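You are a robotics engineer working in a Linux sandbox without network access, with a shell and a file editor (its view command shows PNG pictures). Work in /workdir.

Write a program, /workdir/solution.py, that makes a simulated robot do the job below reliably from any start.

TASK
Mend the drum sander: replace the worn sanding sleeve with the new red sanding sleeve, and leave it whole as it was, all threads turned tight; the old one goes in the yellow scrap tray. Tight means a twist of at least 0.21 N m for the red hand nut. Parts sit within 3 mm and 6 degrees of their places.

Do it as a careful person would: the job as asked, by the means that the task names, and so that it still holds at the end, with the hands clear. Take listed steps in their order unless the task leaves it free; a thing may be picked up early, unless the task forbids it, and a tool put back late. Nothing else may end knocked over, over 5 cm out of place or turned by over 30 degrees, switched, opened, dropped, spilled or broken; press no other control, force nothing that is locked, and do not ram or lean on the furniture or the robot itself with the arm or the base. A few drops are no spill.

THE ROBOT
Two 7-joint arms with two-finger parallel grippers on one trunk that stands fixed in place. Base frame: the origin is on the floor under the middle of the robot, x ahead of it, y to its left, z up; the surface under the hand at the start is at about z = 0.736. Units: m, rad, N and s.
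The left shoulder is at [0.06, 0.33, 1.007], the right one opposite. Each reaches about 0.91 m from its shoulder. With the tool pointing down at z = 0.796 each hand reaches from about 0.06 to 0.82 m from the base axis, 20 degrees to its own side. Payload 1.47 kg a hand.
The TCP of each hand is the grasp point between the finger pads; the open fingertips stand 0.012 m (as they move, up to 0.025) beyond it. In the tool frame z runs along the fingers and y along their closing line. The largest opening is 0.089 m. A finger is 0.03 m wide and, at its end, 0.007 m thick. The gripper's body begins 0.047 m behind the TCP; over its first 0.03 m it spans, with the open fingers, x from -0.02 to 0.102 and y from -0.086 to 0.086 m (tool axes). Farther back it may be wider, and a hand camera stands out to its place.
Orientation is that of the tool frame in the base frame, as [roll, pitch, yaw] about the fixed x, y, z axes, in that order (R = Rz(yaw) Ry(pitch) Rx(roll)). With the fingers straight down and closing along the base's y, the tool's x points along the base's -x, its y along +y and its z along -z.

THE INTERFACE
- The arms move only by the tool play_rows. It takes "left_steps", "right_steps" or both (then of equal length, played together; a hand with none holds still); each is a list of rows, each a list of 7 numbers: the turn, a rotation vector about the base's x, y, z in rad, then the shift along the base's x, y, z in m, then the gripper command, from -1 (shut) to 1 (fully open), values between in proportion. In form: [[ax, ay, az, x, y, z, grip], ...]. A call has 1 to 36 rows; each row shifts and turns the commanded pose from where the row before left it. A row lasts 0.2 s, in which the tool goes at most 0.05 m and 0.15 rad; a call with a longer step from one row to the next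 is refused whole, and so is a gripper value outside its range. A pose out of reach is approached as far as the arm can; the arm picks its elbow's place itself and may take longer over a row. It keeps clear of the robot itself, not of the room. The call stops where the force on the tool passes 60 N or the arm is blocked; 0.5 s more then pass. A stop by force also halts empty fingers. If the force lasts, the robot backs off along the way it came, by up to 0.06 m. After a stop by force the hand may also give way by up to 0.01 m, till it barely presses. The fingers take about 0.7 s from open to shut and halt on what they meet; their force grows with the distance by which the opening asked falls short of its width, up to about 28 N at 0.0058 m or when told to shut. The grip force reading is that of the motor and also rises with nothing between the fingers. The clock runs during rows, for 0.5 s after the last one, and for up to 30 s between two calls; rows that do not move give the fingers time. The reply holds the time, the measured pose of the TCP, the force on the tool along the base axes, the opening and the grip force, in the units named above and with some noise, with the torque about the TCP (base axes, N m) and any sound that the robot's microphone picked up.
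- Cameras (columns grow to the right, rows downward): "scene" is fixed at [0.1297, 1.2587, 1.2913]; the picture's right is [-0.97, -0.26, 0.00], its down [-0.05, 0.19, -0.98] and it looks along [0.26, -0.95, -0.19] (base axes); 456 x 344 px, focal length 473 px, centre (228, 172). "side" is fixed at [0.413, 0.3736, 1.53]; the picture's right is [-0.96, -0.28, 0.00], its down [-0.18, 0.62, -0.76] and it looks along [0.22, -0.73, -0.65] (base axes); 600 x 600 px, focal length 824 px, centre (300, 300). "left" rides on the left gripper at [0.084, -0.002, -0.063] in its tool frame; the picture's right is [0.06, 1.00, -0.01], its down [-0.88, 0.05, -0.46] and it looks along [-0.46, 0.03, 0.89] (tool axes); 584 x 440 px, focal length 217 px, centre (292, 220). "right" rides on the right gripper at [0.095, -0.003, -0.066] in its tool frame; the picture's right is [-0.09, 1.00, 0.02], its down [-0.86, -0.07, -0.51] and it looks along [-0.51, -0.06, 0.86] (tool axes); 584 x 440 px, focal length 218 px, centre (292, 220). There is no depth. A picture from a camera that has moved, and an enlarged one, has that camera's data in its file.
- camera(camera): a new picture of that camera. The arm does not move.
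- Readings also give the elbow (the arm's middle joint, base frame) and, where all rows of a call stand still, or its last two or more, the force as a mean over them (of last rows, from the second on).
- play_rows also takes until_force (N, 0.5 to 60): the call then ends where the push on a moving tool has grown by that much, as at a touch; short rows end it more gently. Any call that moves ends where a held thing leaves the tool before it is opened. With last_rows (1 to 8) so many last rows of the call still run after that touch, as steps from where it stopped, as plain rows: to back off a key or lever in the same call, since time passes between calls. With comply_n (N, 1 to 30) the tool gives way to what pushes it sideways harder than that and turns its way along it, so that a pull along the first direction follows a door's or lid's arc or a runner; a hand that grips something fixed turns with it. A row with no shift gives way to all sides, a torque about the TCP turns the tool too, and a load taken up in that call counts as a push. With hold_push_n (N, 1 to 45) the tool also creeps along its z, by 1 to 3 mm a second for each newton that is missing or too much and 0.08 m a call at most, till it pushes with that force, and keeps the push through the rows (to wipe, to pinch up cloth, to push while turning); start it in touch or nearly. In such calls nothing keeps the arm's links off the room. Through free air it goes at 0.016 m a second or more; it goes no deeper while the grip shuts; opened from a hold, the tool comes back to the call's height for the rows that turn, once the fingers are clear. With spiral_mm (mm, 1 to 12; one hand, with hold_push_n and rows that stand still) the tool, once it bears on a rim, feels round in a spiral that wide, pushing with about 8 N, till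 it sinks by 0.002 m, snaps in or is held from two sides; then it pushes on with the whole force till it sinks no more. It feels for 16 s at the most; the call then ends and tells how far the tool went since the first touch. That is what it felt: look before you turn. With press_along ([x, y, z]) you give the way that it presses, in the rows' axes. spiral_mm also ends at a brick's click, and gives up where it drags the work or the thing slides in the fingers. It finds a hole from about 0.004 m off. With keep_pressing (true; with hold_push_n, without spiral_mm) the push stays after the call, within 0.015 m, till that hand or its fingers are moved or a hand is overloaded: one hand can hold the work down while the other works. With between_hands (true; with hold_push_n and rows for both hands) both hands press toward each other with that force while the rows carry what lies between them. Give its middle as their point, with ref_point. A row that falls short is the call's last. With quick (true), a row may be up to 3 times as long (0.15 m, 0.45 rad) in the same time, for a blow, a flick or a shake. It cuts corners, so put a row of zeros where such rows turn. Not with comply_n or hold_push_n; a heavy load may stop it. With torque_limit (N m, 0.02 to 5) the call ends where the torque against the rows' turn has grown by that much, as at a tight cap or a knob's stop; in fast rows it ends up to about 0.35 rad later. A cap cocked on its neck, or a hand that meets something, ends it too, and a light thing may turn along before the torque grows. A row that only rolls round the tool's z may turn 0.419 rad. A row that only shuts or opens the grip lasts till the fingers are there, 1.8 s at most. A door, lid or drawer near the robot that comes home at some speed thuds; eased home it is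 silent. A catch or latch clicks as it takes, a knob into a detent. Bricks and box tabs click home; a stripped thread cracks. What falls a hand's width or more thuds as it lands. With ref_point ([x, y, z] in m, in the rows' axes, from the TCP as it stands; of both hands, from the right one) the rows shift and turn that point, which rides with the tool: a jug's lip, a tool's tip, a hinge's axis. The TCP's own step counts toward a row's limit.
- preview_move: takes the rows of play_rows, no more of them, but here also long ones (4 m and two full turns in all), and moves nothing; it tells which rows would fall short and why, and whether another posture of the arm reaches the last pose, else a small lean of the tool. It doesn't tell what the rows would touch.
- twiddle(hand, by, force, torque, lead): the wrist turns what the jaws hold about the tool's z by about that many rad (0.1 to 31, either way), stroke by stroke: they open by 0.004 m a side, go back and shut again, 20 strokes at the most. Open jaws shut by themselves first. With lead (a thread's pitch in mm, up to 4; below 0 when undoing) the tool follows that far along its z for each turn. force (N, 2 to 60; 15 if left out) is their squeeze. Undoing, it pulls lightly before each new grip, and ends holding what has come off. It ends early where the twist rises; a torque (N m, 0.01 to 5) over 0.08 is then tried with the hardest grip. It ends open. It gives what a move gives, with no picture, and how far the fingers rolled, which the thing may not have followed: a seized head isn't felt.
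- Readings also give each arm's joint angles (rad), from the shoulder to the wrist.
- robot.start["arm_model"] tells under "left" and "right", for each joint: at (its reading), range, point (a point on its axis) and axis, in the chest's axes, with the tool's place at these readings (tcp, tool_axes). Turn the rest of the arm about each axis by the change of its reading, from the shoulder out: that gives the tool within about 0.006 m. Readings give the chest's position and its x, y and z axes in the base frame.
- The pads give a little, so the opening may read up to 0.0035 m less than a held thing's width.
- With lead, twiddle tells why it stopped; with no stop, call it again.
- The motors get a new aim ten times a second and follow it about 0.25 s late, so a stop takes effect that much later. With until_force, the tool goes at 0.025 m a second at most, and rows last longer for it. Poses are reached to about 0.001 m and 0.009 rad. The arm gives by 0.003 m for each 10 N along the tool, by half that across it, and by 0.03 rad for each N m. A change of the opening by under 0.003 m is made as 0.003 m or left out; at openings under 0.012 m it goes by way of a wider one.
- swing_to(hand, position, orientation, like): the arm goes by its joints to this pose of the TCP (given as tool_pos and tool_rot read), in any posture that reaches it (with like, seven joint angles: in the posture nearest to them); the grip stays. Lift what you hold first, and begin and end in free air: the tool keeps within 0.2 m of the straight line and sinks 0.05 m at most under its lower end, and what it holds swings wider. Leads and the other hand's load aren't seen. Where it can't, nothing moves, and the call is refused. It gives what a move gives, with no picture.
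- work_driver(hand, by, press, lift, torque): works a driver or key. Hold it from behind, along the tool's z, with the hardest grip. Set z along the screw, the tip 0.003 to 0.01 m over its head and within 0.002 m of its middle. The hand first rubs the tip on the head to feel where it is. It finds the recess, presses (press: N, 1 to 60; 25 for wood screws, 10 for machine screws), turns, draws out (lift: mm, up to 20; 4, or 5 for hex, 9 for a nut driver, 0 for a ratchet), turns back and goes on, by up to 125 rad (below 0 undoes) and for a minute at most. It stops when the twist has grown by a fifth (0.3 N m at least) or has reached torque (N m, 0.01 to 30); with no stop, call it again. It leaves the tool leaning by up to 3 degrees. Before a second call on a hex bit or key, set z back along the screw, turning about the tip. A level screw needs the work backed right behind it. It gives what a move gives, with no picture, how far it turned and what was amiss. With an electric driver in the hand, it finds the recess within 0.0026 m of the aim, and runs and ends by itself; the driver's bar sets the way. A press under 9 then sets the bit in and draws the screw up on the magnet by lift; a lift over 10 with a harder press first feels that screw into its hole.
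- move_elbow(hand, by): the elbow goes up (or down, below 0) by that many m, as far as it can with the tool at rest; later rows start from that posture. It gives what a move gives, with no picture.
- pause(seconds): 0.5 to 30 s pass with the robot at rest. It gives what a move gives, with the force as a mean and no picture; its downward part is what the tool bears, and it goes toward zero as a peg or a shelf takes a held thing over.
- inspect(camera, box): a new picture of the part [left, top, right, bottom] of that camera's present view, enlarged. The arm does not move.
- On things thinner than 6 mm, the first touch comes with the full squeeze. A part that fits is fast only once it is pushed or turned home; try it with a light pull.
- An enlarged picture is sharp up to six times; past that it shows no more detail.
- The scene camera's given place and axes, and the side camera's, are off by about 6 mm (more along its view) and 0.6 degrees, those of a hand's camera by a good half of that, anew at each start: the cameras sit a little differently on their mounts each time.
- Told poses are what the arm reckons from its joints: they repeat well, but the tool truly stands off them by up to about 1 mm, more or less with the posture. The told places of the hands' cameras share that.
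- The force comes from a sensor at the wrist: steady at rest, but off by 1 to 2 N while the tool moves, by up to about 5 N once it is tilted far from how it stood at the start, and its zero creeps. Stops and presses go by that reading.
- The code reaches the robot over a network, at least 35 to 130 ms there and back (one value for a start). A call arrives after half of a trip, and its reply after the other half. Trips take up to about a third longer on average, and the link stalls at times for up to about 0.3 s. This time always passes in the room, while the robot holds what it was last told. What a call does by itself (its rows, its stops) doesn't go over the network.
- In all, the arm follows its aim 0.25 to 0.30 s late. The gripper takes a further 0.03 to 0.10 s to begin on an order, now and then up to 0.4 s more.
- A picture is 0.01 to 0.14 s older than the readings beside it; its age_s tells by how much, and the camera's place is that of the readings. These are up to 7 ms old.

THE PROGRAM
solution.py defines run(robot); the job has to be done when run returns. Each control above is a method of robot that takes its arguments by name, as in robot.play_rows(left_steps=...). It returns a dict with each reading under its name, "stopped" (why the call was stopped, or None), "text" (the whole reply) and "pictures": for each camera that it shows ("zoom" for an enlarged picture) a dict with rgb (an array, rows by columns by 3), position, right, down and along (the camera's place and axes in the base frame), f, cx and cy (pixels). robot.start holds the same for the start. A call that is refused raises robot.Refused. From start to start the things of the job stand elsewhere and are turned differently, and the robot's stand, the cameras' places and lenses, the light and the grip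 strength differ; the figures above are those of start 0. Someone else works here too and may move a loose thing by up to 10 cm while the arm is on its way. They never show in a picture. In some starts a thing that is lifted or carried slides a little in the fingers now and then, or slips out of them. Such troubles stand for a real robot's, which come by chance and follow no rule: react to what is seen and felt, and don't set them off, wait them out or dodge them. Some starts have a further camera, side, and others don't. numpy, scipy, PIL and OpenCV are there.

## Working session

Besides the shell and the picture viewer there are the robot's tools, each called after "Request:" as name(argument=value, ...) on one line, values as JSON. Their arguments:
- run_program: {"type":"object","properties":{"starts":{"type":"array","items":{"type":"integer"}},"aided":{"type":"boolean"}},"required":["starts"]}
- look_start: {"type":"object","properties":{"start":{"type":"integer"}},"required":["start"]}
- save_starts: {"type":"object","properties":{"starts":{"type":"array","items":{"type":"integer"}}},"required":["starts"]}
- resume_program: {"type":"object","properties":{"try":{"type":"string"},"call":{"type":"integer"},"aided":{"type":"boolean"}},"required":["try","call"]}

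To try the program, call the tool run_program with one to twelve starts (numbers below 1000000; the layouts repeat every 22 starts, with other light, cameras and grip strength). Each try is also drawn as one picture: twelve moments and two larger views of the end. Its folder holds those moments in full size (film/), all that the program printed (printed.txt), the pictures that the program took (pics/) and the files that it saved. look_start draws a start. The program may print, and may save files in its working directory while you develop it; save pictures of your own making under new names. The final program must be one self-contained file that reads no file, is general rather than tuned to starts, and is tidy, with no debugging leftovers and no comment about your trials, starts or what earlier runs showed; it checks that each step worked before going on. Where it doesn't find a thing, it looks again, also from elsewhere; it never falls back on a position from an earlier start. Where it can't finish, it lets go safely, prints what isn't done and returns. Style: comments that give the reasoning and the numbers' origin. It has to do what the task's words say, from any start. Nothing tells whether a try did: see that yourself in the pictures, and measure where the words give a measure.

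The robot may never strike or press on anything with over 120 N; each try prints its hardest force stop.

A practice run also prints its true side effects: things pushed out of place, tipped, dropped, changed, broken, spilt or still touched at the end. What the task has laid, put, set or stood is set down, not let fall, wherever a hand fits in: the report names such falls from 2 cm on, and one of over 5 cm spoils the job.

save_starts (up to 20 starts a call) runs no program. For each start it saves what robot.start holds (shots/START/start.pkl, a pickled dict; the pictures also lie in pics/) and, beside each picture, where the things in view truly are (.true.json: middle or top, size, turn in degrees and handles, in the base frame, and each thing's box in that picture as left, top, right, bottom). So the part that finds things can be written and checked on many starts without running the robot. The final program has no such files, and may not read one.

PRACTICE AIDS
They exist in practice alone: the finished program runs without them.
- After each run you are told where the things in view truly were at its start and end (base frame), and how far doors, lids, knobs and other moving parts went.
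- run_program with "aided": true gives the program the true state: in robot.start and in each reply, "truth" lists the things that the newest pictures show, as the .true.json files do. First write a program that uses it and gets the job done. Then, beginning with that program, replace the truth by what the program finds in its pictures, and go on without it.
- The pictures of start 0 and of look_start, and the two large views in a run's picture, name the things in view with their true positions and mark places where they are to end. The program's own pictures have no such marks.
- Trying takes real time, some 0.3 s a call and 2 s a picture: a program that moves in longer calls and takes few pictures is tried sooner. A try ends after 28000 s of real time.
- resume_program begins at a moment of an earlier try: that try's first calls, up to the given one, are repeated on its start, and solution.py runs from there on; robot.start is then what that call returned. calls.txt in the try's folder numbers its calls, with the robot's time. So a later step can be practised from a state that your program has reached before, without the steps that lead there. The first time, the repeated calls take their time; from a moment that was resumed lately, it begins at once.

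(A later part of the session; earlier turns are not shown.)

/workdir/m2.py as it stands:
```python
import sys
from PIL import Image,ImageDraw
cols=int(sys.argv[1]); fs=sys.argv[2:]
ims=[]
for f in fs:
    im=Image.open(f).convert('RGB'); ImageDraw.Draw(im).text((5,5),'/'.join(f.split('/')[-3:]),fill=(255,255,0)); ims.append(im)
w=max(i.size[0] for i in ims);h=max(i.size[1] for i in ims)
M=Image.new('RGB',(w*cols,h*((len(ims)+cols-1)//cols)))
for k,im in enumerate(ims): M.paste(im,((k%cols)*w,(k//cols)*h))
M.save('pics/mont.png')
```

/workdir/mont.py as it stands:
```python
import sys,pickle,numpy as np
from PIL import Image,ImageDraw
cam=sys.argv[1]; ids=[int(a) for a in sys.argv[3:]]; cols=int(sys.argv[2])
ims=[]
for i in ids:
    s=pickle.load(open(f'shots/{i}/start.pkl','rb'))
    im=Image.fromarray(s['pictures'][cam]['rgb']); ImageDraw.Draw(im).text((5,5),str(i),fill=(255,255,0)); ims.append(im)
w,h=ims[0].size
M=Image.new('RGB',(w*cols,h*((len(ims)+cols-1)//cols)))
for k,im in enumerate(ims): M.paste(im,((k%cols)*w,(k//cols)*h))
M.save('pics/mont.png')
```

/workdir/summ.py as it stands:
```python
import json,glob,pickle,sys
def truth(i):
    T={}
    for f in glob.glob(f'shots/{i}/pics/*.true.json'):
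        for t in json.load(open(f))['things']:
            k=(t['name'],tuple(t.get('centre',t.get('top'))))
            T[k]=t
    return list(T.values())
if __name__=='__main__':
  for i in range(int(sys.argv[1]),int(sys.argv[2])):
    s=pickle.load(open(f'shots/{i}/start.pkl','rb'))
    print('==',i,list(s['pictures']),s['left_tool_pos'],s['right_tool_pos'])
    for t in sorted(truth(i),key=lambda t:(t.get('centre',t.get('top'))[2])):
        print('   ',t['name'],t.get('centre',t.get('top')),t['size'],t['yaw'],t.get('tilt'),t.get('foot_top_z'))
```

View /workdir/pics/mont.png

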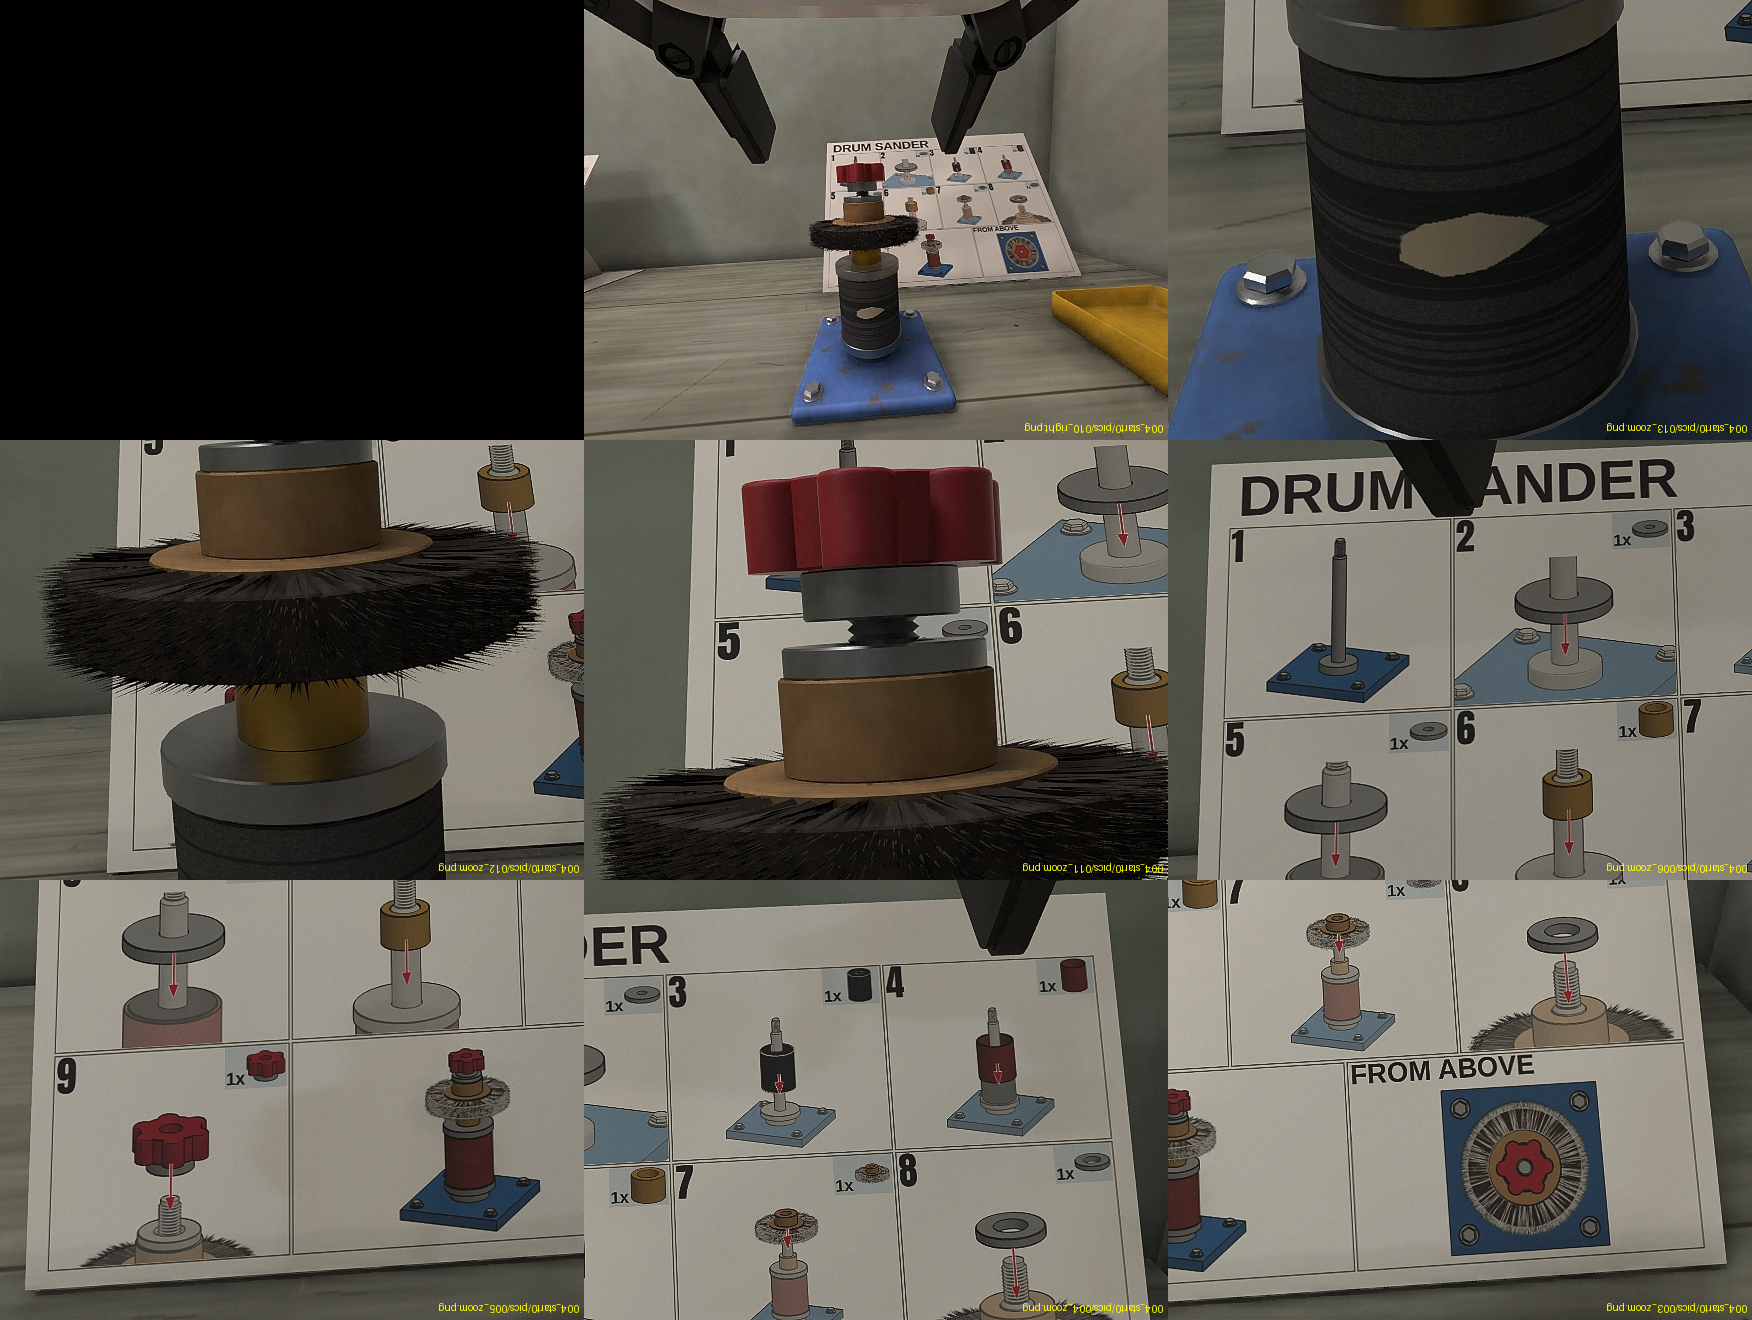

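```bash
cd /workdir
cat > lib0.py <<'E'
import numpy as np, time
from scipy.spatial.transform import Rotation as Rot
np.set_printoptions(precision=4,suppress=True,linewidth=200)
def ori(az,tilt=0.):
    """camera side toward azimuth az (deg); body leans toward az by tilt (deg)"""
    a=np.radians(az); t=np.radians(tilt)
    h=np.array([np.cos(a),np.sin(a),0]); up=np.array([0,0,1.])
    z=-(np.cos(t)*up+np.sin(t)*h); x=np.cos(t)*h-np.sin(t)*up
    return Rot.from_matrix(np.c_[x,np.cross(z,x),z])
class Arm:
    def __init__(s,robot,h='right'):
        s.robot=robot; s.h=h; s.r=robot.start; s.g=1.; s.truth=robot.start.get('truth')
        if h+'_tool_pos' not in s.r: s.r=robot.pause(seconds=0.5)
    @property
    def p(s): return np.array(s.r[s.h+'_tool_pos'])
    @property
    def R(s): return Rot.from_euler('xyz',s.r[s.h+'_tool_rot'])
    @property
    def F(s): return np.array(s.r[s.h+'_contact_force'])
    @property
    def w(s): return s.r[s.h+'_gripper_width']
    def show(s,tag=''):
        r=s.r;h=s.h
        ex=[l for l in r['text'].split('\n') if not l.startswith(('left','right_','chest','time','right joints'))]
        print(tag,'t',r['time'],'p',s.p,'rot',r[h+'_tool_rot'],'F',s.F,'M',r[h+'_moment'],'w',s.w,r[h+'_grasp_force'],'q',r[h+'_joint angles'],r['stopped'],ex)
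    def rows(s,rows,**k):
        s.r=s.robot.play_rows(**{s.h+'_steps':[[float(x) for x in r] for r in rows]},**k); return s.r
    def go(s,p=None,R=None,step=0.04,**k):
        d=np.zeros(3) if p is None else np.array(p)-s.p
        w=np.zeros(3) if R is None else (R*s.R.inv()).as_rotvec()
        n=int(max(np.linalg.norm(d)/step,np.linalg.norm(w)/0.14))+1
        rows=[list(w/n)+list(d/n)+[s.g]]*n
        for i in range(0,n,36):
            s.rows(rows[i:i+36],**k)
            if s.r['stopped']: break
        return s.r
    def roll(s,a,dz=0,step=0.4,**k):
        n=int(abs(a)/step)+1
        z=s.R.as_matrix()[:,2]
        return s.rows([list(z*a/n)+[0,0,dz/n,s.g]]*n,**k)
    def grip(s,w,n=1):
        s.g=float(np.clip(2*w/0.089-1,-1,1)); return s.rows([[0]*6+[s.g]]*n)
    def cam(s,c=None):
        r=s.robot.camera(camera=c or s.h); s.truth=r.get('truth'); return r['pictures'][c or s.h]
    def zoom(s,c,name,p,w):
        u,v=proj(c,p); H,W=c['rgb'].shape[:2]; h=w*H/W
        u=np.clip(u,w/2,W-w/2); v=np.clip(v,h/2,H-h/2)
        r=s.robot.inspect(camera=name,box=[int(u-w/2),int(v-h/2),int(u+w/2),int(v+h/2)]); s.truth=r.get('truth'); return r['pictures']['zoom']
    def T(s,name):
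        c=[t for t in s.truth if t['name']==name and 'centre' in t]
        return max(c,key=lambda t:t['centre'][2]) if c else None
def proj(c,p):
    d=np.array(p)-c['position']; z=d@c['along']; return c['cx']+c['f']*(d@c['right'])/z,c['cy']+c['f']*(d@c['down'])/z
E
cat lib0.py > solution.py; cat >> solution.py <<'E'
def run(robot):
    a=Arm(robot); side=robot.start['pictures']['side']
    nut=a.T('red hand nut'); c=np.array(nut['centre'])
    a.go([0.5,-0.3,1.1]); a.show('a')
    a.roll(np.pi); a.show('b')
    az=(nut['yaw']+30)%60-30
    R=ori(az); p=c+[0,0,0.06]
    a.go(p,R); a.show('c')
    for i in range(4):
        a.go(p,R); print(a.p-p,(a.R*R.inv()).as_rotvec())
    for i in range(2):
        a.go(); print('zero',a.p-p,(a.R*R.inv()).as_rotvec())
    for i in range(6):
        a.rows([[0,0,0,0.0002,0,0,1]]); print('x+.2',a.p-p,(a.R*R.inv()).as_rotvec())
    for i in range(6):
        a.rows([[0,0,0,0,-0.0002,0,1]]); print('y-.2',a.p-p,(a.R*R.inv()).as_rotvec())
    print(robot.preview_move(right_steps=[[0,0,0,0.1,0,0,1],[0,0,0,0.1,0,0,1]]))
    a.grip(0.06); a.show('g60')
    a.go(c+[0,0,0.012],R); a.show('down')
    a.grip(0); a.show('shut')
    a.zoom(side,'side',c,100); print(a.T('red hand nut'))
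    for i in range(4):
        a.r=robot.twiddle(hand='right',by=-12.56,force=20,torque=1.0,lead=-2.0); a.show('tw')
        a.zoom(side,'side',c,100); print(a.T('red hand nut'))
        if a.w<0.045 and a.r['right_grasp_force']>5: break
E
```

```text
(no output)
```

Request:
run_program(starts=[0], aided=true)

```text
start 0: the program ran to its end; ended at 177 s after 32 calls; force stops 0; side effects: sp nut is still touched; picture: runs/005_start0/film.png
truly, at the start (base frame, m): steel flange middle [0.677, -0.186, 0.762], turned -91.0 degrees; steel flange middle [0.677, -0.186, 0.829], turned -91.0 degrees; small brush wheel middle [0.677, -0.186, 0.87], turned -91.0 degrees; thick washer middle [0.677, -0.186, 0.889], turned -91.0 degrees; red sanding sleeve middle [0.508, -0.224, 0.766], turned -111.0 degrees; red hand nut middle [0.677, -0.186, 0.907], turned -129.0 degrees; worn sanding sleeve middle [0.677, -0.186, 0.795], turned -91.0 degrees; yellow scrap tray top [0.651, -0.459, 0.74], turned -93.0 degrees
truly, at the end (base frame, m): steel flange middle [0.677, -0.186, 0.762], turned -91.0 degrees; steel flange middle [0.677, -0.186, 0.829], turned -91.0 degrees; small brush wheel middle [0.677, -0.186, 0.87], turned -91.0 degrees; thick washer middle [0.677, -0.186, 0.889], turned -91.0 degrees; red sanding sleeve middle [0.508, -0.224, 0.766], turned -111.0 degrees; red hand nut middle [0.677, -0.186, 0.92], turned -118.0 degrees; worn sanding sleeve middle [0.677, -0.186, 0.795], turned -91.0 degrees; yellow scrap tray top [0.651, -0.459, 0.74], turned -93.0 degrees; leaflet middle [0.902, -0.325, 0.867], turned -92.0 degrees; yellow scrap tray middle [0.651, -0.459, 0.751], turned -93.0 degrees
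w': -129.0, 'tilt': 0, 'foot_top_z': [0.896, 0.917]}, {'name': 'worn sanding sleeve', 'centre': [0.677, -0.186, 0.795], 'size': [0.054, 0.054, 0.058], 'yaw': -91.0, 'tilt': 0, 'foot_top_z': [0.766, 0.824]}, {'name': 'yellow scrap tray', 'top': [0.651, -0.459, 0.74], 'size': [0.117, 0.117], 'yaw': -93.0}, {'name': 'leaflet', 'centre': [0.902, -0.325, 0.867], 'size': [0.415, 0.19, 0.262], 'yaw': -92.0, 'tilt': 0, 'foot_top_z': [0.736, 0.999]}, {'name': 'yellow scrap tray', 'centre': [0.651, -0.459, 0.751], 'size': [0.127, 0.127, 0.03], 'yaw': -93.0, 'tilt': 0, 'foot_top_z': [0.736, 0.766]}], 'pictures': {}}
g60 t 24.9 p [ 0.6777 -0.1871  0.9662] rot [-3.14, 0.004, -0.154] F [0.  0.3 0.2] M [-0.05, -0.01, -0.01] w 0.0598 0.1 q [0.654, 0.689, -0.684, 1.204, 0.424, 1.388, 0.162] None []
down t 26.0 p [ 0.6772 -0.1861  0.9196] rot [3.136, -0.001, -0.154] F [-0.1  0.6  0.1] M [-0.08, -0.02, 0.0] w 0.0598 0.1 q [0.675, 0.709, -0.667, 1.316, 0.429, 1.264, 0.154] None []
shut t 27.8 p [ 0.6771 -0.1866  0.9193] rot [3.135, -0.002, -0.154] F [0.2 0.4 0.1] M [-0.08, 0.01, 0.0] w 0.0391 27.2 q [0.677, 0.707, -0.667, 1.318, 0.428, 1.262, 0.154] None []
{'name': 'red hand nut', 'centre': [0.677, -0.186, 0.907], 'size': [0.044, 0.039, 0.022], 'yaw': -129.0, 'tilt': 0, 'foot_top_z': [0.896, 0.917]}
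tw t 81.6 p [ 0.6772 -0.1867  0.9235] rot [3.129, -0.005, 2.981] F [-0.1  0.   0. ] M [-0.01, -0.02, 0.0] w 0.0581 0.0 q [0.01, 0.625, 0.307, 1.323, -0.175, 1.222, -2.66] None ['fingers rolled: -12.566', 'strokes: 5']
{'name': 'red hand nut', 'centre': [0.677, -0.186, 0.91], 'size': [0.044, 0.039, 0.022], 'yaw': -129.0, 'tilt': 0, 'foot_top_z': [0.899, 0.921]}
tw t 143.7 p [ 0.6765 -0.1862  0.9266] rot [-3.126, -0.016, 2.995] F [-0.1  0.3  0.3] M [-0.05, -0.02, 0.0] w 0.0581 0.1 q [-0.073, 0.667, 0.457, 1.278, -0.295, 1.285, -2.608] None ['fingers rolled: -12.566', 'strokes: 5']
{'name': 'red hand nut', 'centre': [0.677, -0.186, 0.914], 'size': [0.044, 0.039, 0.022], 'yaw': -128.0, 'tilt': 0, 'foot_top_z': [0.903, 0.924]}
tw t 176.5 p [ 0.6772 -0.1863  0.9339] rot [-3.128, -0.017, -3.117] F [ 0.   0.3 -0.2] M [-0.06, 0.0, -0.01] w 0.0391 28.0 q [-0.105, 0.677, 0.513, 1.257, -0.332, 1.311, -2.761] it has come off its thread and is still held ['fingers rolled: -6.458', 'strokes: 3', 'stopped: it has come off its thread and is still held']
{'name': 'red hand nut', 'centre': [0.677, -0.186, 0.92], 'size': [0.044, 0.039, 0.022], 'yaw': -118.0, 'tilt': 3, 'foot_top_z': [0.908, 0.932]}
```

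```bash
cd /workdir; cut -c1-330 runs/005_start0/printed.txt | head -23; P=runs/005_start0/pics; python3 m2.py 2 $(ls $P/*_zoom.png | sed -n '1p;$p')
```

```text
a t 1.8 p [ 0.4991 -0.3007  1.0996] rot [-3.14, -0.005, 3.14] F [ 0.  -0.1  0.1] M [0.0, -0.03, 0.0] w 0.0887 0.0 q [1.417, -0.353, -1.122, 1.778, -0.318, 1.529, -2.805] None []
b t 4.1 p [ 0.4996 -0.2995  1.1   ] rot [-3.14, 0.007, -0.003] F [0.1 0.5 0.1] M [-0.06, 0.02, 0.01] w 0.0887 0.0 q [0.918, -0.169, -0.768, 1.785, -0.115, 1.485, 0.171] None []
c t 7.0 p [ 0.6767 -0.1866  0.9672] rot [3.137, 0.0, -0.15] F [-0.1 -0.1 -0.1] M [0.02, -0.02, -0.01] w 0.0887 0.0 q [0.651, 0.681, -0.667, 1.211, 0.401, 1.381, 0.171] None []
[-0.0004 -0.0007  0.0004] [ 0.002   0.0027 -0.0049]
[ 0.0003  0.0009 -0.0005] [-0.0055  0.0009  0.0041]
[ 0.0005 -0.0002  0.0006] [ 0.0047 -0.0058 -0.0059]
[-0.0007 -0.0006 -0.0008] [0.0022 0.0037 0.0031]
zero [-0.0006 -0.0005 -0.0006] [0.0022 0.0037 0.0031]
zero [-0.0006 -0.0005 -0.0006] [0.0022 0.0037 0.0031]
x+.2 [-0.0006 -0.0005 -0.0006] [0.0022 0.0037 0.0031]
x+.2 [-0.0006 -0.0005 -0.0006] [0.0022 0.0037 0.0031]
x+.2 [ 0.0006 -0.0002 -0.0008] [0.0022 0.0037 0.0031]
x+.2 [ 0.0005 -0.0002 -0.0007] [0.0022 0.0037 0.0031]
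x+.2 [ 0.0005 -0.0002 -0.0007] [0.0022 0.0037 0.0031]
x+.2 [ 0.0005 -0.0002 -0.0007] [0.0022 0.0037 0.0031]
y-.2 [ 0.0005 -0.0002 -0.0007] [0.0022 0.0037 0.0031]
y-.2 [ 0.0005 -0.0002 -0.0007] [0.0022 0.0037 0.0031]
y-.2 [ 0.0005 -0.0002 -0.0007] [0.0022 0.0037 0.0031]
y-.2 [ 0.0007 -0.0011 -0.0008] [0.0022 0.0037 0.0031]
y-.2 [ 0.0007 -0.0011 -0.0008] [0.0022 0.0037 0.0031]
y-.2 [ 0.0007 -0.0011 -0.0008] [0.0022 0.0037 0.0031]
{'stopped': None, 'text': 'right hand would fall short: row 1, 2 (row 1: the arm is stretched; short by 0.044 m and 0.0 rad; no clear posture reaches the last pose from here)', 'right hand would fall short': 'row 1, 2 (row 1: the arm is stretched; short by 0.044 m and 0.0 rad; no clear posture reaches the last pose from here)', 
g60 t 24.9 p [ 0.6777 -0.1871  0.9662] rot [-3.14, 0.004, -0.154] F [0.  0.3 0.2] M [-0.05, -0.01, -0.01] w 0.0598 0.1 q [0.654, 0.689, -0.684, 1.204, 0.424, 1.388, 0.162] None []
```

View /workdir/pics/mont.png

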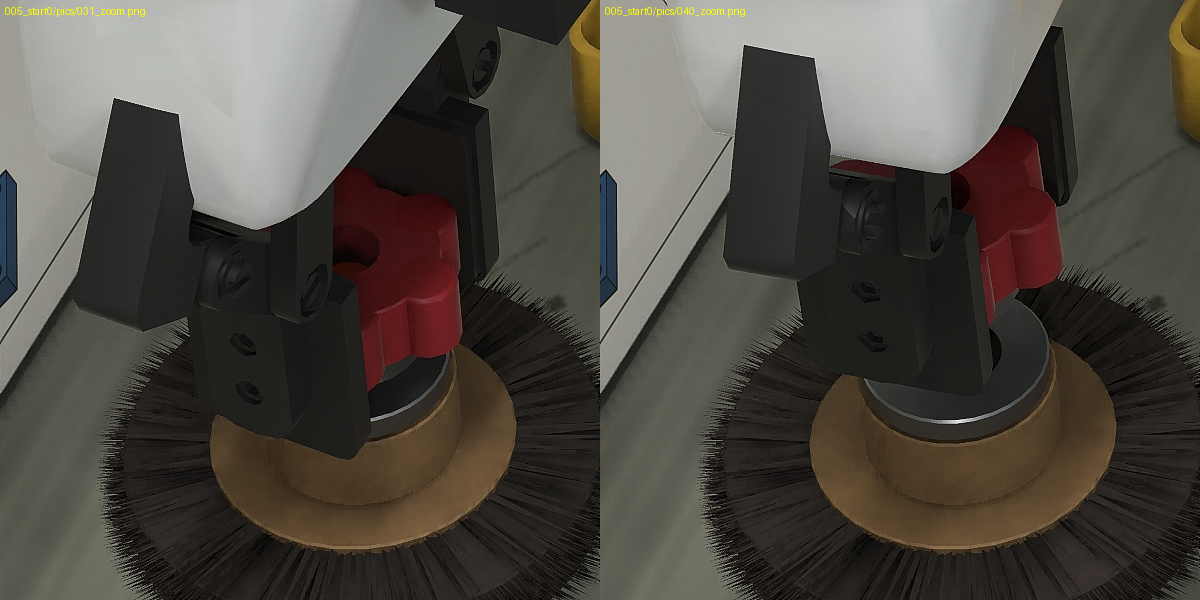

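```bash
cd /workdir
python3 - <<'E'
import pickle,numpy as np
from scipy.spatial.transform import Rotation as Rot
np.set_printoptions(precision=3,suppress=True,linewidth=200)
A=[]
for i in range(40):
    s=pickle.load(open(f'shots/{i}/start.pkl','rb'))
    for h in ('right','left'):
        c=s['pictures'][h]; R=Rot.from_euler('xyz',s[h+'_tool_rot']).as_matrix()
        A.append(np.r_[R.T@(c['position']-s[h+'_tool_pos']),R.T@c['along'],R.T@c['right'],c['f'],c['rgb'].shape[:2]])
A=np.array(A); print(A.min(0));print(A.mean(0));print(A.max(0))
E
python3 - <<'E'
s=open('lib0.py').read()
s=s.replace("""        s.r=s.robot.play_rows(**{s.h+'_steps':[[float(x) for x in r] for r in rows]},**k); return s.r
""","""        s.r=s.robot.play_rows(**{s.h+'_steps':[[float(x) for x in r] for r in rows]},**k)
        for r in rows: s.cp=s.cp+r[3:6]; s.cR=Rot.from_rotvec(r[:3])*s.cR
        if s.r['stopped'] or 'hold_push_n' in k: s.cp=s.p; s.cR=s.R
        return s.r
    def flick(s,d=0.003):
        return s.rows([[0,0,0,0,0,d,s.g],[0,0,0,0,0,-d,s.g]])
    def sync(s):
        s.flick(); s.cp=s.p; s.cR=s.R
    def err(s,tag): print(tag,'err mm',(s.p-s.cp)*1000,'mrad',(s.R*s.cR.inv()).as_rotvec()*1000)
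""").replace("np.array(p)-s.p","np.array(p)-s.cp").replace("(R*s.R.inv())","(R*s.cR.inv())").replace("z=s.R.as_matrix()","z=s.cR.as_matrix()").replace("s.r=robot.pause(seconds=0.5)\n","s.r=robot.pause(seconds=0.5)\n        s.cp=s.p; s.cR=s.R\n")
s+='''def tip(w): return .012+np.sqrt(.055**2-(.035465-(.089-w)/2)**2)-.042039
def tcp(low,R,w,lean):
    """TCP so that the fingers' lowest point lies at low"""
    return np.array(low)-R.apply([-0.015 if lean else 0,0,tip(w)])
'''
open('lib0.py','w').write(s)
E
cat lib0.py > solution.py; cat >> solution.py <<'E'
def run(robot):
    a=Arm(robot); a.g=-1; side=a.cam('side')
    X,Y,Z=0.677,-0.186,0.7363
    a.go(a.cp+[0,0,0.03],step=0.005); a.sync()
    def held(n):
        c=a.cam(); a.zoom(c,'right',a.p+a.R.apply([0,0,0.02]),200); print(a.T(n))
    def park(xy,R,zlow,w,lean,n):
        p=tcp([*xy,zlow],R,w,lean)
        a.go([p[0],p[1],a.cp[2]],R); a.err('over'); a.flick(); a.err('flick')
        a.go(p+[0,0,0.012]); a.err('low')
        a.go(p-[0,0,0.006],step=0.002,until_force=2); a.show('touch'); print('dz',a.p[2]-p[2])
        held(n)
        a.grip(w+0.014); a.go(a.cp+[0,0,0.03],step=0.01); a.sync(); held(n)
        a.go([a.cp[0],a.cp[1],0.98])
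    held('red hand nut')
    park([0.50,-0.08],ori(30),Z+0.003,0.039,0,'red hand nut')
    for n,w,zl,zf,xy,R,lean in [('thick washer',.034,.8878,.887,[0.50,-0.0],ori(30),0),('small brush wheel',.036,.8745,.853,[0.40,-0.08],ori(30),0),('brass spacer',.026,.843,.833,[0.42,0.03],ori(30),0),
          ('steel flange',.057,.8255,.825,[0.56,-0.33],ori(-30,-40),1),('worn sanding sleeve',.054,.802,.766-0.004,[0.651,-0.459],ori(-30,-50),1)]:
        print('=====',n)
        p=tcp([X,Y,zl],R,w,lean); a.grip(w+0.014)
        a.go([p[0],p[1],0.96],R); a.err('over'); a.flick(); a.err('flick'); held(n)
        a.go(p,step=0.005,until_force=4); a.show('down'); a.err('down')
        a.grip(0); a.show('shut'); held(n)
        if lean: a.zoom(side,'side',[X,Y,0.88],260)
        a.go(p+[0,0,0.925-zf],step=0.005,until_force=20); a.show('up'); held(n)
        park(xy,R,Z+zl-zf,w,lean,n)
    a.zoom(side,'side',[X,Y,0.86],160)
E
```

```text
[  0.084  -0.006  -0.069  -0.585  -0.068   0.811  -0.109   0.993  -0.108 180.8   440.    584.   ]
[  0.09    0.     -0.065  -0.515  -0.004   0.855  -0.01    0.997  -0.001 206.055 440.    584.   ]
[  0.096   0.006  -0.062  -0.441   0.068   0.898   0.104   1.      0.1   229.1   440.    584.   ]
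```

Request:
resume_program(try="005_start0", call=32, aided=true)

```text
start 0: the program ran to its end; ended at 336 s after 140 calls; force stops 2, the hardest at 84 N; side effects: none; picture: runs/006_start0/film.png
truly, at the start (base frame, m): steel flange middle [0.677, -0.186, 0.762], turned -91.0 degrees; steel flange middle [0.677, -0.186, 0.829], turned -91.0 degrees; small brush wheel middle [0.677, -0.186, 0.87], turned -91.0 degrees; thick washer middle [0.677, -0.186, 0.889], turned -91.0 degrees; red sanding sleeve middle [0.508, -0.224, 0.766], turned -111.0 degrees; red hand nut middle [0.677, -0.186, 0.907], turned -129.0 degrees; worn sanding sleeve middle [0.677, -0.186, 0.795], turned -91.0 degrees; yellow scrap tray top [0.651, -0.459, 0.74], turned -93.0 degrees
truly, at the end (base frame, m): steel flange middle [0.677, -0.185, 0.762], turned -91.0 degrees; rubber drum middle [0.677, -0.185, 0.796], turned -91.0 degrees; steel flange middle [0.652, -0.464, 0.744], turned -99.0 degrees; brass spacer middle [0.42, 0.031, 0.746], turned -91.0 degrees; small brush wheel middle [0.4, -0.079, 0.753], turned -91.0 degrees; thick washer middle [0.5, 0.001, 0.739], turned -91.0 degrees; red sanding sleeve middle [0.508, -0.224, 0.766], turned -111.0 degrees; red hand nut middle [0.501, -0.079, 0.747], turned 90.0 degrees; worn sanding sleeve middle [0.677, -0.185, 0.795], turned -91.0 degrees; yellow scrap tray top [0.651, -0.459, 0.74], turned -93.0 degrees; yellow scrap tray middle [0.651, -0.459, 0.751], turned -93.0 degrees; leaflet middle [0.902, -0.325, 0.867], turned -92.0 degrees
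the commanded pose now lies on the row's line, as far along as the tool got"]
dz 0.11926376958561258
{'name': 'steel flange', 'centre': [0.677, -0.186, 0.829], 'size': [0.057, 0.057, 0.008], 'yaw': -99.0, 'tilt': 0, 'foot_top_z': [0.825, 0.833]}
{'name': 'steel flange', 'centre': [0.677, -0.186, 0.829], 'size': [0.057, 0.057, 0.008], 'yaw': -99.0, 'tilt': 0, 'foot_top_z': [0.825, 0.833]}
===== worn sanding sleeve
over err mm [ 0.2081 -0.0842  0.3   ] mrad [ 4.0466 -2.7472 -2.5841]
flick err mm [0.0081 0.2158 0.1   ] mrad [-4.6637 -3.4663 -4.1595]
{'name': 'worn sanding sleeve', 'centre': [0.677, -0.185, 0.795], 'size': [0.054, 0.054, 0.058], 'yaw': -91.0, 'tilt': 0, 'foot_top_z': [0.766, 0.824]}
down t 312.9 p [ 0.6708 -0.1822  0.8278] rot [3.138, -0.878, -0.525] F [0.  0.5 0.3] M [-0.03, 0.04, -0.04] w 0.0677 0.1 q [-0.36, 0.763, 0.915, 1.927, -1.834, 1.107, 2.121] None ['stops so far: 2, the hardest at 84 N']
down err mm [0.0081 0.2158 0.2038] mrad [-4.6637 -3.4663 -4.1595]
shut t 314.5 p [ 0.6707 -0.1824  0.8277] rot [3.135, -0.878, -0.522] F [0.1 0.3 0.3] M [-0.04, 0.04, -0.01] w 0.0564 28.0 q [-0.36, 0.763, 0.915, 1.927, -1.834, 1.107, 2.119] None ['stops so far: 2, the hardest at 84 N']
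{'name': 'worn sanding sleeve', 'centre': [0.677, -0.185, 0.795], 'size': [0.054, 0.054, 0.058], 'yaw': -91.0, 'tilt': 0, 'foot_top_z': [0.766, 0.824]}
up t 322.1 p [ 0.671  -0.1827  0.9899] rot [3.138, -0.878, -0.524] F [-0.1  0.3 -1. ] M [-0.01, 0.04, -0.04] w 0.0564 27.7 q [-0.548, 0.485, 1.148, 1.883, -1.494, 1.096, 1.806] None ['stops so far: 2, the hardest at 84 N']
{'name': 'worn sanding sleeve', 'centre': [0.677, -0.185, 0.795], 'size': [0.054, 0.054, 0.058], 'yaw': -91.0, 'tilt': 0, 'foot_top_z': [0.766, 0.824]}
over err mm [ 0.2081  0.1158 -0.7962] mrad [-3.5543 -4.1078 -2.624 ]
flick err mm [-0.2919 -0.0842 -0.9962] mrad [-3.5543 -4.1078 -2.624 ]
low err mm [ 0.4081 -0.1842 -1.5962] mrad [-4.6637 -3.4663 -4.1595]
touch t 330.0 p [ 0.6449 -0.4555  0.7948] rot [3.138, -0.878, -0.525] F [-0.2  0.4 -1.2] M [-0.04, 0.0, -0.02] w 0.0564 27.8 q [-1.052, 0.737, 0.927, 2.135, -2.283, 0.735, 2.103] None ['stops so far: 2, the hardest at 84 N']
dz -0.007096161707578319
{'name': 'worn sanding sleeve', 'centre': [0.677, -0.185, 0.795], 'size': [0.054, 0.054, 0.058], 'yaw': -91.0, 'tilt': 0, 'foot_top_z': [0.766, 0.824]}
{'name': 'worn sanding sleeve', 'centre': [0.677, -0.185, 0.795], 'size': [0.054, 0.054, 0.058], 'yaw': -91.0, 'tilt': 0, 'foot_top_z': [0.766, 0.824]}
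```

```bash
cd /workdir; cut -c1-400 runs/006_start0/printed.txt | grep -v "^{" | sed -e 's/rot \[[^]]*\]//' | head -60
```

```text
over err mm [ 0.1  0.3 -0.3] mrad [-0.5127 -0.2972  3.4012]
flick err mm [ 0.3  0.6 -0.1] mrad [0.5125 0.2977 5.4012]
low err mm [ 0.8     0.7    -0.1562] mrad [ 1.5171 -1.4316  5.4018]
touch t 189.9 p [ 0.5005 -0.0799  0.7614]  F [0.1 0.4 0.8] M [-0.07, 0.02, -0.01] w 0.0391 28.2 q [0.267, 0.463, 0.251, 2.094, -0.197, 0.606, 0.126] stopped in row 9 (right hand): the force on the tool changed by as much as was asked; the commanded pose now lies on the row's line, as far along as the tool got ["stopped in row 9 (right hand): the force on the tool changed by
dz -0.0018562199273232105
===== thick washer
over err mm [ 0.8 -0.3  0.9] mrad [3.111  1.797  0.4012]
flick err mm [ 0.5 -0.8  0.1] mrad [ 1.3799  0.7952 -1.5988]
down t 202.6 p [ 0.6775 -0.1865  0.9117]  F [0.1 0.3 0.3] M [-0.05, -0.01, 0.0] w 0.0479 0.1 q [0.094, 0.621, 0.19, 1.344, -0.119, 1.189, -0.229] None []
down err mm [ 0.5    -0.5    -0.4812] mrad [ 1.3799  0.7952 -1.5988]
shut t 204.2 p [ 0.6771 -0.1864  0.9121]  F [0.  0.4 0.1] M [-0.07, -0.02, -0.01] w 0.0337 27.8 q [0.094, 0.62, 0.19, 1.344, -0.117, 1.189, -0.229] None []
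up t 206.7 p [ 0.6776 -0.1864  0.9511]  F [-0.2  0.4  0. ] M [-0.07, -0.03, -0.01] w 0.0337 28.2 q [0.098, 0.602, 0.192, 1.262, -0.112, 1.288, -0.234] None []
over err mm [ 0.6    -1.1     0.5188] mrad [ 0.5138  0.2954 -3.5988]
flick err mm [ 0.5    -0.4     0.6188] mrad [ 1.3799  0.7952 -1.5988]
low err mm [ 1.     -0.1     1.0188] mrad [ 1.5121 -1.4369 -1.5982]
touch t 214.2 p [0.5004 0.0003 0.7618]  F [0.1 0.2 0.1] M [-0.02, -0.01, -0.01] w 0.0337 27.8 q [0.405, 0.576, 0.255, 1.904, -0.216, 0.688, 0.267] stopped in row 9 (right hand): the force on the tool changed by as much as was asked; the commanded pose now lies on the row's line, as far along as the tool got ["stopped in row 9 (right hand): the force on the tool changed by a
dz 0.0003187944233946638
===== small brush wheel
over err mm [ 0.1  1.  -0.9] mrad [3.111  1.797  0.4012]
flick err mm [ 0.   0.2 -0.6] mrad [ 1.3799  0.7952 -1.5988]
down t 228.4 p [ 0.6766 -0.1862  0.8981]  F [0.3 0.2 0.4] M [-0.04, 0.05, 0.0] w 0.0503 0.1 q [0.105, 0.628, 0.173, 1.372, -0.108, 1.152, -0.232] None []
down err mm [-0.4    -0.2    -0.6254] mrad [ 1.3799  0.7952 -1.5988]
shut t 229.7 p [ 0.6766 -0.1861  0.8983]  F [0.1 0.1 0.5] M [-0.04, 0.02, 0.0] w 0.0357 27.7 q [0.105, 0.627, 0.173, 1.372, -0.108, 1.152, -0.232] None []
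up t 233.7 p [ 0.6767 -0.1863  0.9705]  F [ 0.1  0.2 -0.5] M [-0.04, 0.02, 0.0] w 0.0357 28.4 q [0.112, 0.593, 0.176, 1.218, -0.099, 1.339, -0.241] None []
over err mm [-0.5    -0.6    -0.6254] mrad [ 1.3799  0.7952 -1.5988]
flick err mm [ 0.     -0.3     0.0746] mrad [ 1.3799  0.7952 -1.5988]
low err mm [-0.3     0.3     0.0746] mrad [ 2.3785 -0.9376 -1.5972]
touch t 241.9 p [ 0.4005 -0.0794  0.782 ]  F [0.1 0.3 0.2] M [-0.02, -0.03, -0.01] w 0.0357 27.7 q [0.475, 0.19, 0.155, 2.424, -0.056, 0.529, 0.154] stopped in row 9 (right hand): the force on the tool changed by as much as was asked; the commanded pose now lies on the row's line, as far along as the tool got ["stopped in row 9 (right hand): the force on the tool changed 
dz -2.5433794152873723e-05
===== brass spacer
over err mm [-0.3  0.2  0.1] mrad [4.1113 0.0651 0.4048]
flick err mm [-0.5 -0.3  0.5] mrad [ 2.3785 -0.9376 -1.5972]
down t 257.0 p [ 0.6766 -0.1855  0.8669]  F [0.  0.1 0.4] M [-0.02, 0.0, 0.01] w 0.0394 0.0 q [0.258, 0.649, -0.04, 1.419, 0.03, 1.073, -0.309] None []
down err mm [-0.4     0.5    -0.9179] mrad [ 2.3785 -0.9376 -1.5972]
shut t 258.1 p [ 0.6766 -0.1861  0.8669]  F [ 0.2 -0.4  0.2] M [-0.03, -0.01, -0.01] w 0.0269 28.0 q [0.258, 0.649, -0.04, 1.419, 0.03, 1.073, -0.309] None []
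up t 262.8 p [ 0.6763 -0.1859  0.9584]  F [-0.2  0.5 -0.5] M [-0.08, -0.02, -0.01] w 0.0269 27.6 q [0.255, 0.592, -0.037, 1.244, 0.023, 1.309, -0.305] None []
over err mm [-0.3     0.     -1.8179] mrad [-1.1166  5.1273 -1.6028]
flick err mm [-0.3     0.1    -1.7179] mrad [-0.1214  3.3944  0.3988]
low err mm [-1.4     0.8    -1.9179] mrad [-3.3798  2.6671  0.4044]
touch t 272.5 p [0.4196 0.0306 0.7701]  F [-0.3  0.5  0.7] M [-0.06, -0.02, 0.0] w 0.0269 28.3 q [-0.298, 1.031, 1.257, 1.991, -1.152, 1.105, 0.979] stopped in row 9 (right hand): the force on the tool changed by as much as was asked; the commanded pose now lies on the row's line, as far along as the tool got ["stopped in row 9 (right hand): the force on the tool changed by
dz -0.0010178935959738178
===== steel flange
over err mm [  0.6623   0.0671 -17.2   ] mrad [ 4.7789 -0.3061  0.1891]
flick err mm [ -0.0377  -0.4329 -18.2   ] mrad [3.4517 0.4664 0.9052]
down t 288.1 p [ 0.675  -0.1843  0.8347]  F [-0.1  0.4  0.3] M [-0.04, 0.0, -0.03] w 0.0707 0.0 q [-0.468, 0.808, 1.019, 1.862, -1.663, 1.056, 1.909] None []
down err mm [ -0.0377   0.5671 -16.8362] mrad [ 2.4491 -1.2626  1.9079]
shut t 289.8 p [ 0.6776 -0.1874  0.8342]  F [ 5.8 -0.6 -0.7] M [-0.03, 0.04, -0.04] w 0.0564 26.0 q [-0.468, 0.812, 1.014, 1.855, -1.665, 1.056, 1.908] None []
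up t 293.0 p [ 0.6748 -0.1856  0.8823]  F [-1.5 -0.9  1.2] M [0.12, 0.19, 0.16] w 0.0156 28.1 q [-0.522, 0.733, 1.096, 1.862, -1.567, 1.08, 1.829] stopped in row 10 (right hand): the held thing left the tool; the commanded pose is now the measured one ['stopped in row 10 (right hand): the held thing left the tool; the commanded pose is now the measured one']
over err mm [0. 0. 0.] mrad [0. 0. 0.]
flick err mm [0. 0. 0.] mrad [-2.6588  1.5135 -1.5769]
low err mm [0. 0. 0.] mrad [0. 0. 0.]
touch t 298.0 p [ 0.6745 -0.1859  0.8821]  F [1.3 1.2 0.4] M [-0.29, 0.27, -0.11] w 0.0163 27.4 q [-0.539, 0.698, 1.073, 1.895, -1.583, 0.997, 1.841] stopped in row 1 (right hand): the force on the tool changed by as much as was asked; the commanded pose now lies on the row's line, as far along as the tool got ['stops so far: 2, the hardest at 84 N', "stopped in row 1 (
dz 0.11926376958561258
===== worn sanding sleeve
over err mm [ 0.2081 -0.0842  0.3   ] mrad [ 4.0466 -2.7472 -2.5841]
flick err mm [0.0081 0.2158 0.1   ] mrad [-4.6637 -3.4663 -4.1595]
down t 312.9 p [ 0.6708 -0.1822  0.8278]  F [0.  0.5 0.3] M [-0.03, 0.04, -0.04] w 0.0677 0.1 q [-0.36, 0.763, 0.915, 1.927, -1.834, 1.107, 2.121] None ['stops so far: 2, the hardest at 84 N']
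down err mm [0.0081 0.2158 0.2038] mrad [-4.6637 -3.4663 -4.1595]
shut t 314.5 p [ 0.6707 -0.1824  0.8277]  F [0.1 0.3 0.3] M [-0.04, 0.04, -0.01] w 0.0564 28.0 q [-0.36, 0.763, 0.915, 1.927, -1.834, 1.107, 2.119] None ['stops so far: 2, the hardest at 84 N']
up t 322.1 p [ 0.671  -0.1827  0.9899]  F [-0.1  0.3 -1. ] M [-0.01, 0.04, -0.04] w 0.0564 27.7 q [-0.548, 0.485, 1.148, 1.883, -1.494, 1.096, 1.806] None ['stops so far: 2, the hardest at 84 N']
```

```bash
cd /workdir
cat lib0.py > solution.py; cat >> solution.py <<'E'
def run(robot):
    a=Arm(robot)
    a.go([0.5,-0.3,1.1]); a.roll(np.pi)
    a.go([0.67,-0.18,0.99],ori(0)); 
    def e(tag): print(tag,np.round((a.p-a.cp)*1000,1),np.round((a.R*a.cR.inv()).as_rotvec()*1000,0),end=' | ')
    e('go'); a.go(); e('');print()
    rng=np.random.default_rng(0)
    for mag in (0.4,1.2,2.5,5,20):
        for i in range(6):
            d=rng.normal(size=3); d*=mag/1000/np.linalg.norm(d)
            a.rows([[0,0,0,*d,1]]); e(str(np.round(d*1000,1))); a.go(); e(''); a.r=robot.pause(seconds=1); e(''); print()
    for i in range(6):
        a.rows([[0,0,0,0,0,-0.002,1]]*3); e('dn'); a.go(); e(''); print()
    for i in range(4):
        a.rows([[0,0,0,0,0,0.002,1]]*3,until_force=5); e('upf'); a.go(); e(''); print()
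    a.go([0.42,0.03,0.9]); a.show(); a.go([0.42,0.03,1.0]); a.show(); e('')
    a.go(a.cp+[0,-0.1,0]); e('')
E
```

```text
(no output)
```

Request:
run_program(starts=[0], aided=true)

```text
start 0: the program ran to its end; ended at 138 s after 117 calls; force stops 0; side effects: none; picture: runs/007_start0/film.png
truly, at the start (base frame, m): steel flange middle [0.677, -0.186, 0.762], turned -91.0 degrees; steel flange middle [0.677, -0.186, 0.829], turned -91.0 degrees; small brush wheel middle [0.677, -0.186, 0.87], turned -91.0 degrees; thick washer middle [0.677, -0.186, 0.889], turned -91.0 degrees; red sanding sleeve middle [0.508, -0.224, 0.766], turned -111.0 degrees; red hand nut middle [0.677, -0.186, 0.907], turned -129.0 degrees; worn sanding sleeve middle [0.677, -0.186, 0.795], turned -91.0 degrees; yellow scrap tray top [0.651, -0.459, 0.74], turned -93.0 degrees
truly, at the end (base frame, m): steel flange middle [0.677, -0.186, 0.762], turned -91.0 degrees; steel flange middle [0.677, -0.186, 0.829], turned -91.0 degrees; small brush wheel middle [0.677, -0.186, 0.87], turned -91.0 degrees; thick washer middle [0.677, -0.186, 0.889], turned -91.0 degrees; red sanding sleeve middle [0.508, -0.224, 0.766], turned -111.0 degrees; red hand nut middle [0.677, -0.186, 0.907], turned -129.0 degrees; worn sanding sleeve middle [0.677, -0.186, 0.795], turned -91.0 degrees; yellow scrap tray top [0.651, -0.459, 0.74], turned -93.0 degrees
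.1 -0.5 -0.1] [1. 2. 3.] |  [-1.1 -0.6 -0.1] [1. 2. 3.] | 
[ 2.3 -3.9 -2.2] [-1.2 -0.1 -0.1] [1. 2. 3.] |  [-1.3 -0.2  0.2] [1. 2. 2.] |  [-1.3 -0.2  0.2] [1. 2. 2.] | 
[-1.  -2.7  4.1] [-0.9  0.5  0.7] [1. 2. 3.] |  [-0.9  0.6  0.4] [1. 2. 2.] |  [-0.9  0.6  0.4] [1. 2. 3.] | 
[-3.8  2.5 -2. ] [-0.7 -0.1 -0.1] [-2.  2.  2.] |  [-0.8  0.1 -0.1] [1. 2. 2.] |  [-0.8  0.1 -0.1] [1. 2. 2.] | 
[3.7 3.1 1.5] [-1.3  0.2 -0.3] [1. 2. 3.] |  [-1.2  0.1 -0.2] [1. 2. 3.] |  [-1.2  0.1 -0.3] [1. 2. 3.] | 
[-4.8  0.1  1.5] [-0.4 -0.5  0.1] [-2.  2.  2.] |  [-0.3 -0.1  0.2] [1. 2. 3.] |  [-0.3 -0.1  0.2] [1. 2. 3.] | 
[ 9.3 -5.7 16.8] [-0.7 -1.1  0.8] [1. 2. 2.] |  [-0.8 -0.7  0.4] [1. 2. 2.] |  [-0.8 -0.7  0.4] [1. 2. 3.] | 
[-15.1  -7.6  10.7] [-0.7  0.   0.2] [1. 2. 3.] |  [-0.8 -0.1  0. ] [1. 2. 2.] |  [-0.8 -0.1  0. ] [1. 2. 2.] | 
[ 0.5 19.9  1.9] [-0.3 -0.9  1.1] [-2.  2.  2.] |  [-1.  -0.1  0.1] [1. 2. 2.] |  [-0.9 -0.1  0.1] [1. 2. 3.] | 
[ -9.6  -5.7 -16.6] [-0.3 -0.7  0.7] [1. 2. 2.] |  [-0.2 -0.2  0.6] [1. 2. 3.] |  [-0.2 -0.2  0.6] [1. 2. 3.] | 
[-16.6   8.2   7.6] [-0.5 -0.1 -0.1] [1. 2. 2.] |  [-0.4  0.2  0.2] [1. 2. 3.] |  [-0.4  0.2  0.2] [1. 2. 2.] | 
[11.5 -6.7 15. ] [-0.7 -0.2 -0.2] [1. 2. 3.] |  [-0.9 -0.3 -0.1] [1. 2. 2.] |  [-0.9 -0.3 -0.2] [1. 2. 3.] | 
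dn [-0.9 -0.4 -0. ] [1. 2. 3.] |  [-0.8 -0.5  0.1] [1. 2. 2.] | 
dn [-0.8  0.3  0.4] [1. 2. 3.] |  [-0.8  0.2  0.6] [1. 2. 2.] | 
dn [-0.8  0.1  0.3] [1. 2. 3.] |  [-0.7 -0.1  0.4] [1. 2. 2.] | 
dn [-0.7  0.2  0.7] [1. 2. 3.] |  [-0.6  0.   0.9] [1. 2. 2.] | 
dn [-0.6  0.   0.6] [1. 2. 3.] |  [-0.6  0.   0.6] [1. 2. 2.] | 
dn [-0.4 -0.3  1.4] [1. 2. 2.] |  [-0.5 -0.2  0.6] [1. 2. 3.] | 
upf [-0.6 -0.3  0.9] [1. 2. 2.] |  [-0.7 -0.1  0.6] [1. 2. 2.] | 
upf [-0.7 -0.4  0.2] [1. 2. 2.] |  [-0.8 -0.2  0.1] [1. 2. 2.] | 
upf [-0.7  0.   0.8] [1. 2. 2.] |  [-0.7  0.1  0.6] [1. 2. 2.] | 
upf [-0.7 -0.1  0.5] [1. 2. 2.] |  [-0.7 -0.1  0.2] [1. 2. 2.] | 
 t 135.8 p [0.4188 0.0295 0.9002] rot [3.138, 0.004, 0.002] F [-0.6  0.  -0.6] M [-0.02, -0.08, 0.0] w 0.0887 0.1 q [-0.368, 0.634, 1.353, 1.951, -0.688, 1.143, 1.264] None []
 t 137.0 p [0.4194 0.0301 0.9593] rot [-3.141, 0.002, 0.003] F [-0.2  0.1  0. ] M [-0.03, -0.02, 0.0] w 0.0887 0.1 q [-0.431, 0.641, 1.497, 1.857, -0.665, 1.299, 1.253] None ['right hand out of reach, approached as far as the arm can: row 2 (row 2: the arm would meet the other arm; short by 0.008 m and 0.0 rad)']
 [ -0.6   0.1 -40.7] [1. 2. 3.] |  [ -1.7   0.7 -40.7] [ 4. -2.  2.] |
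```

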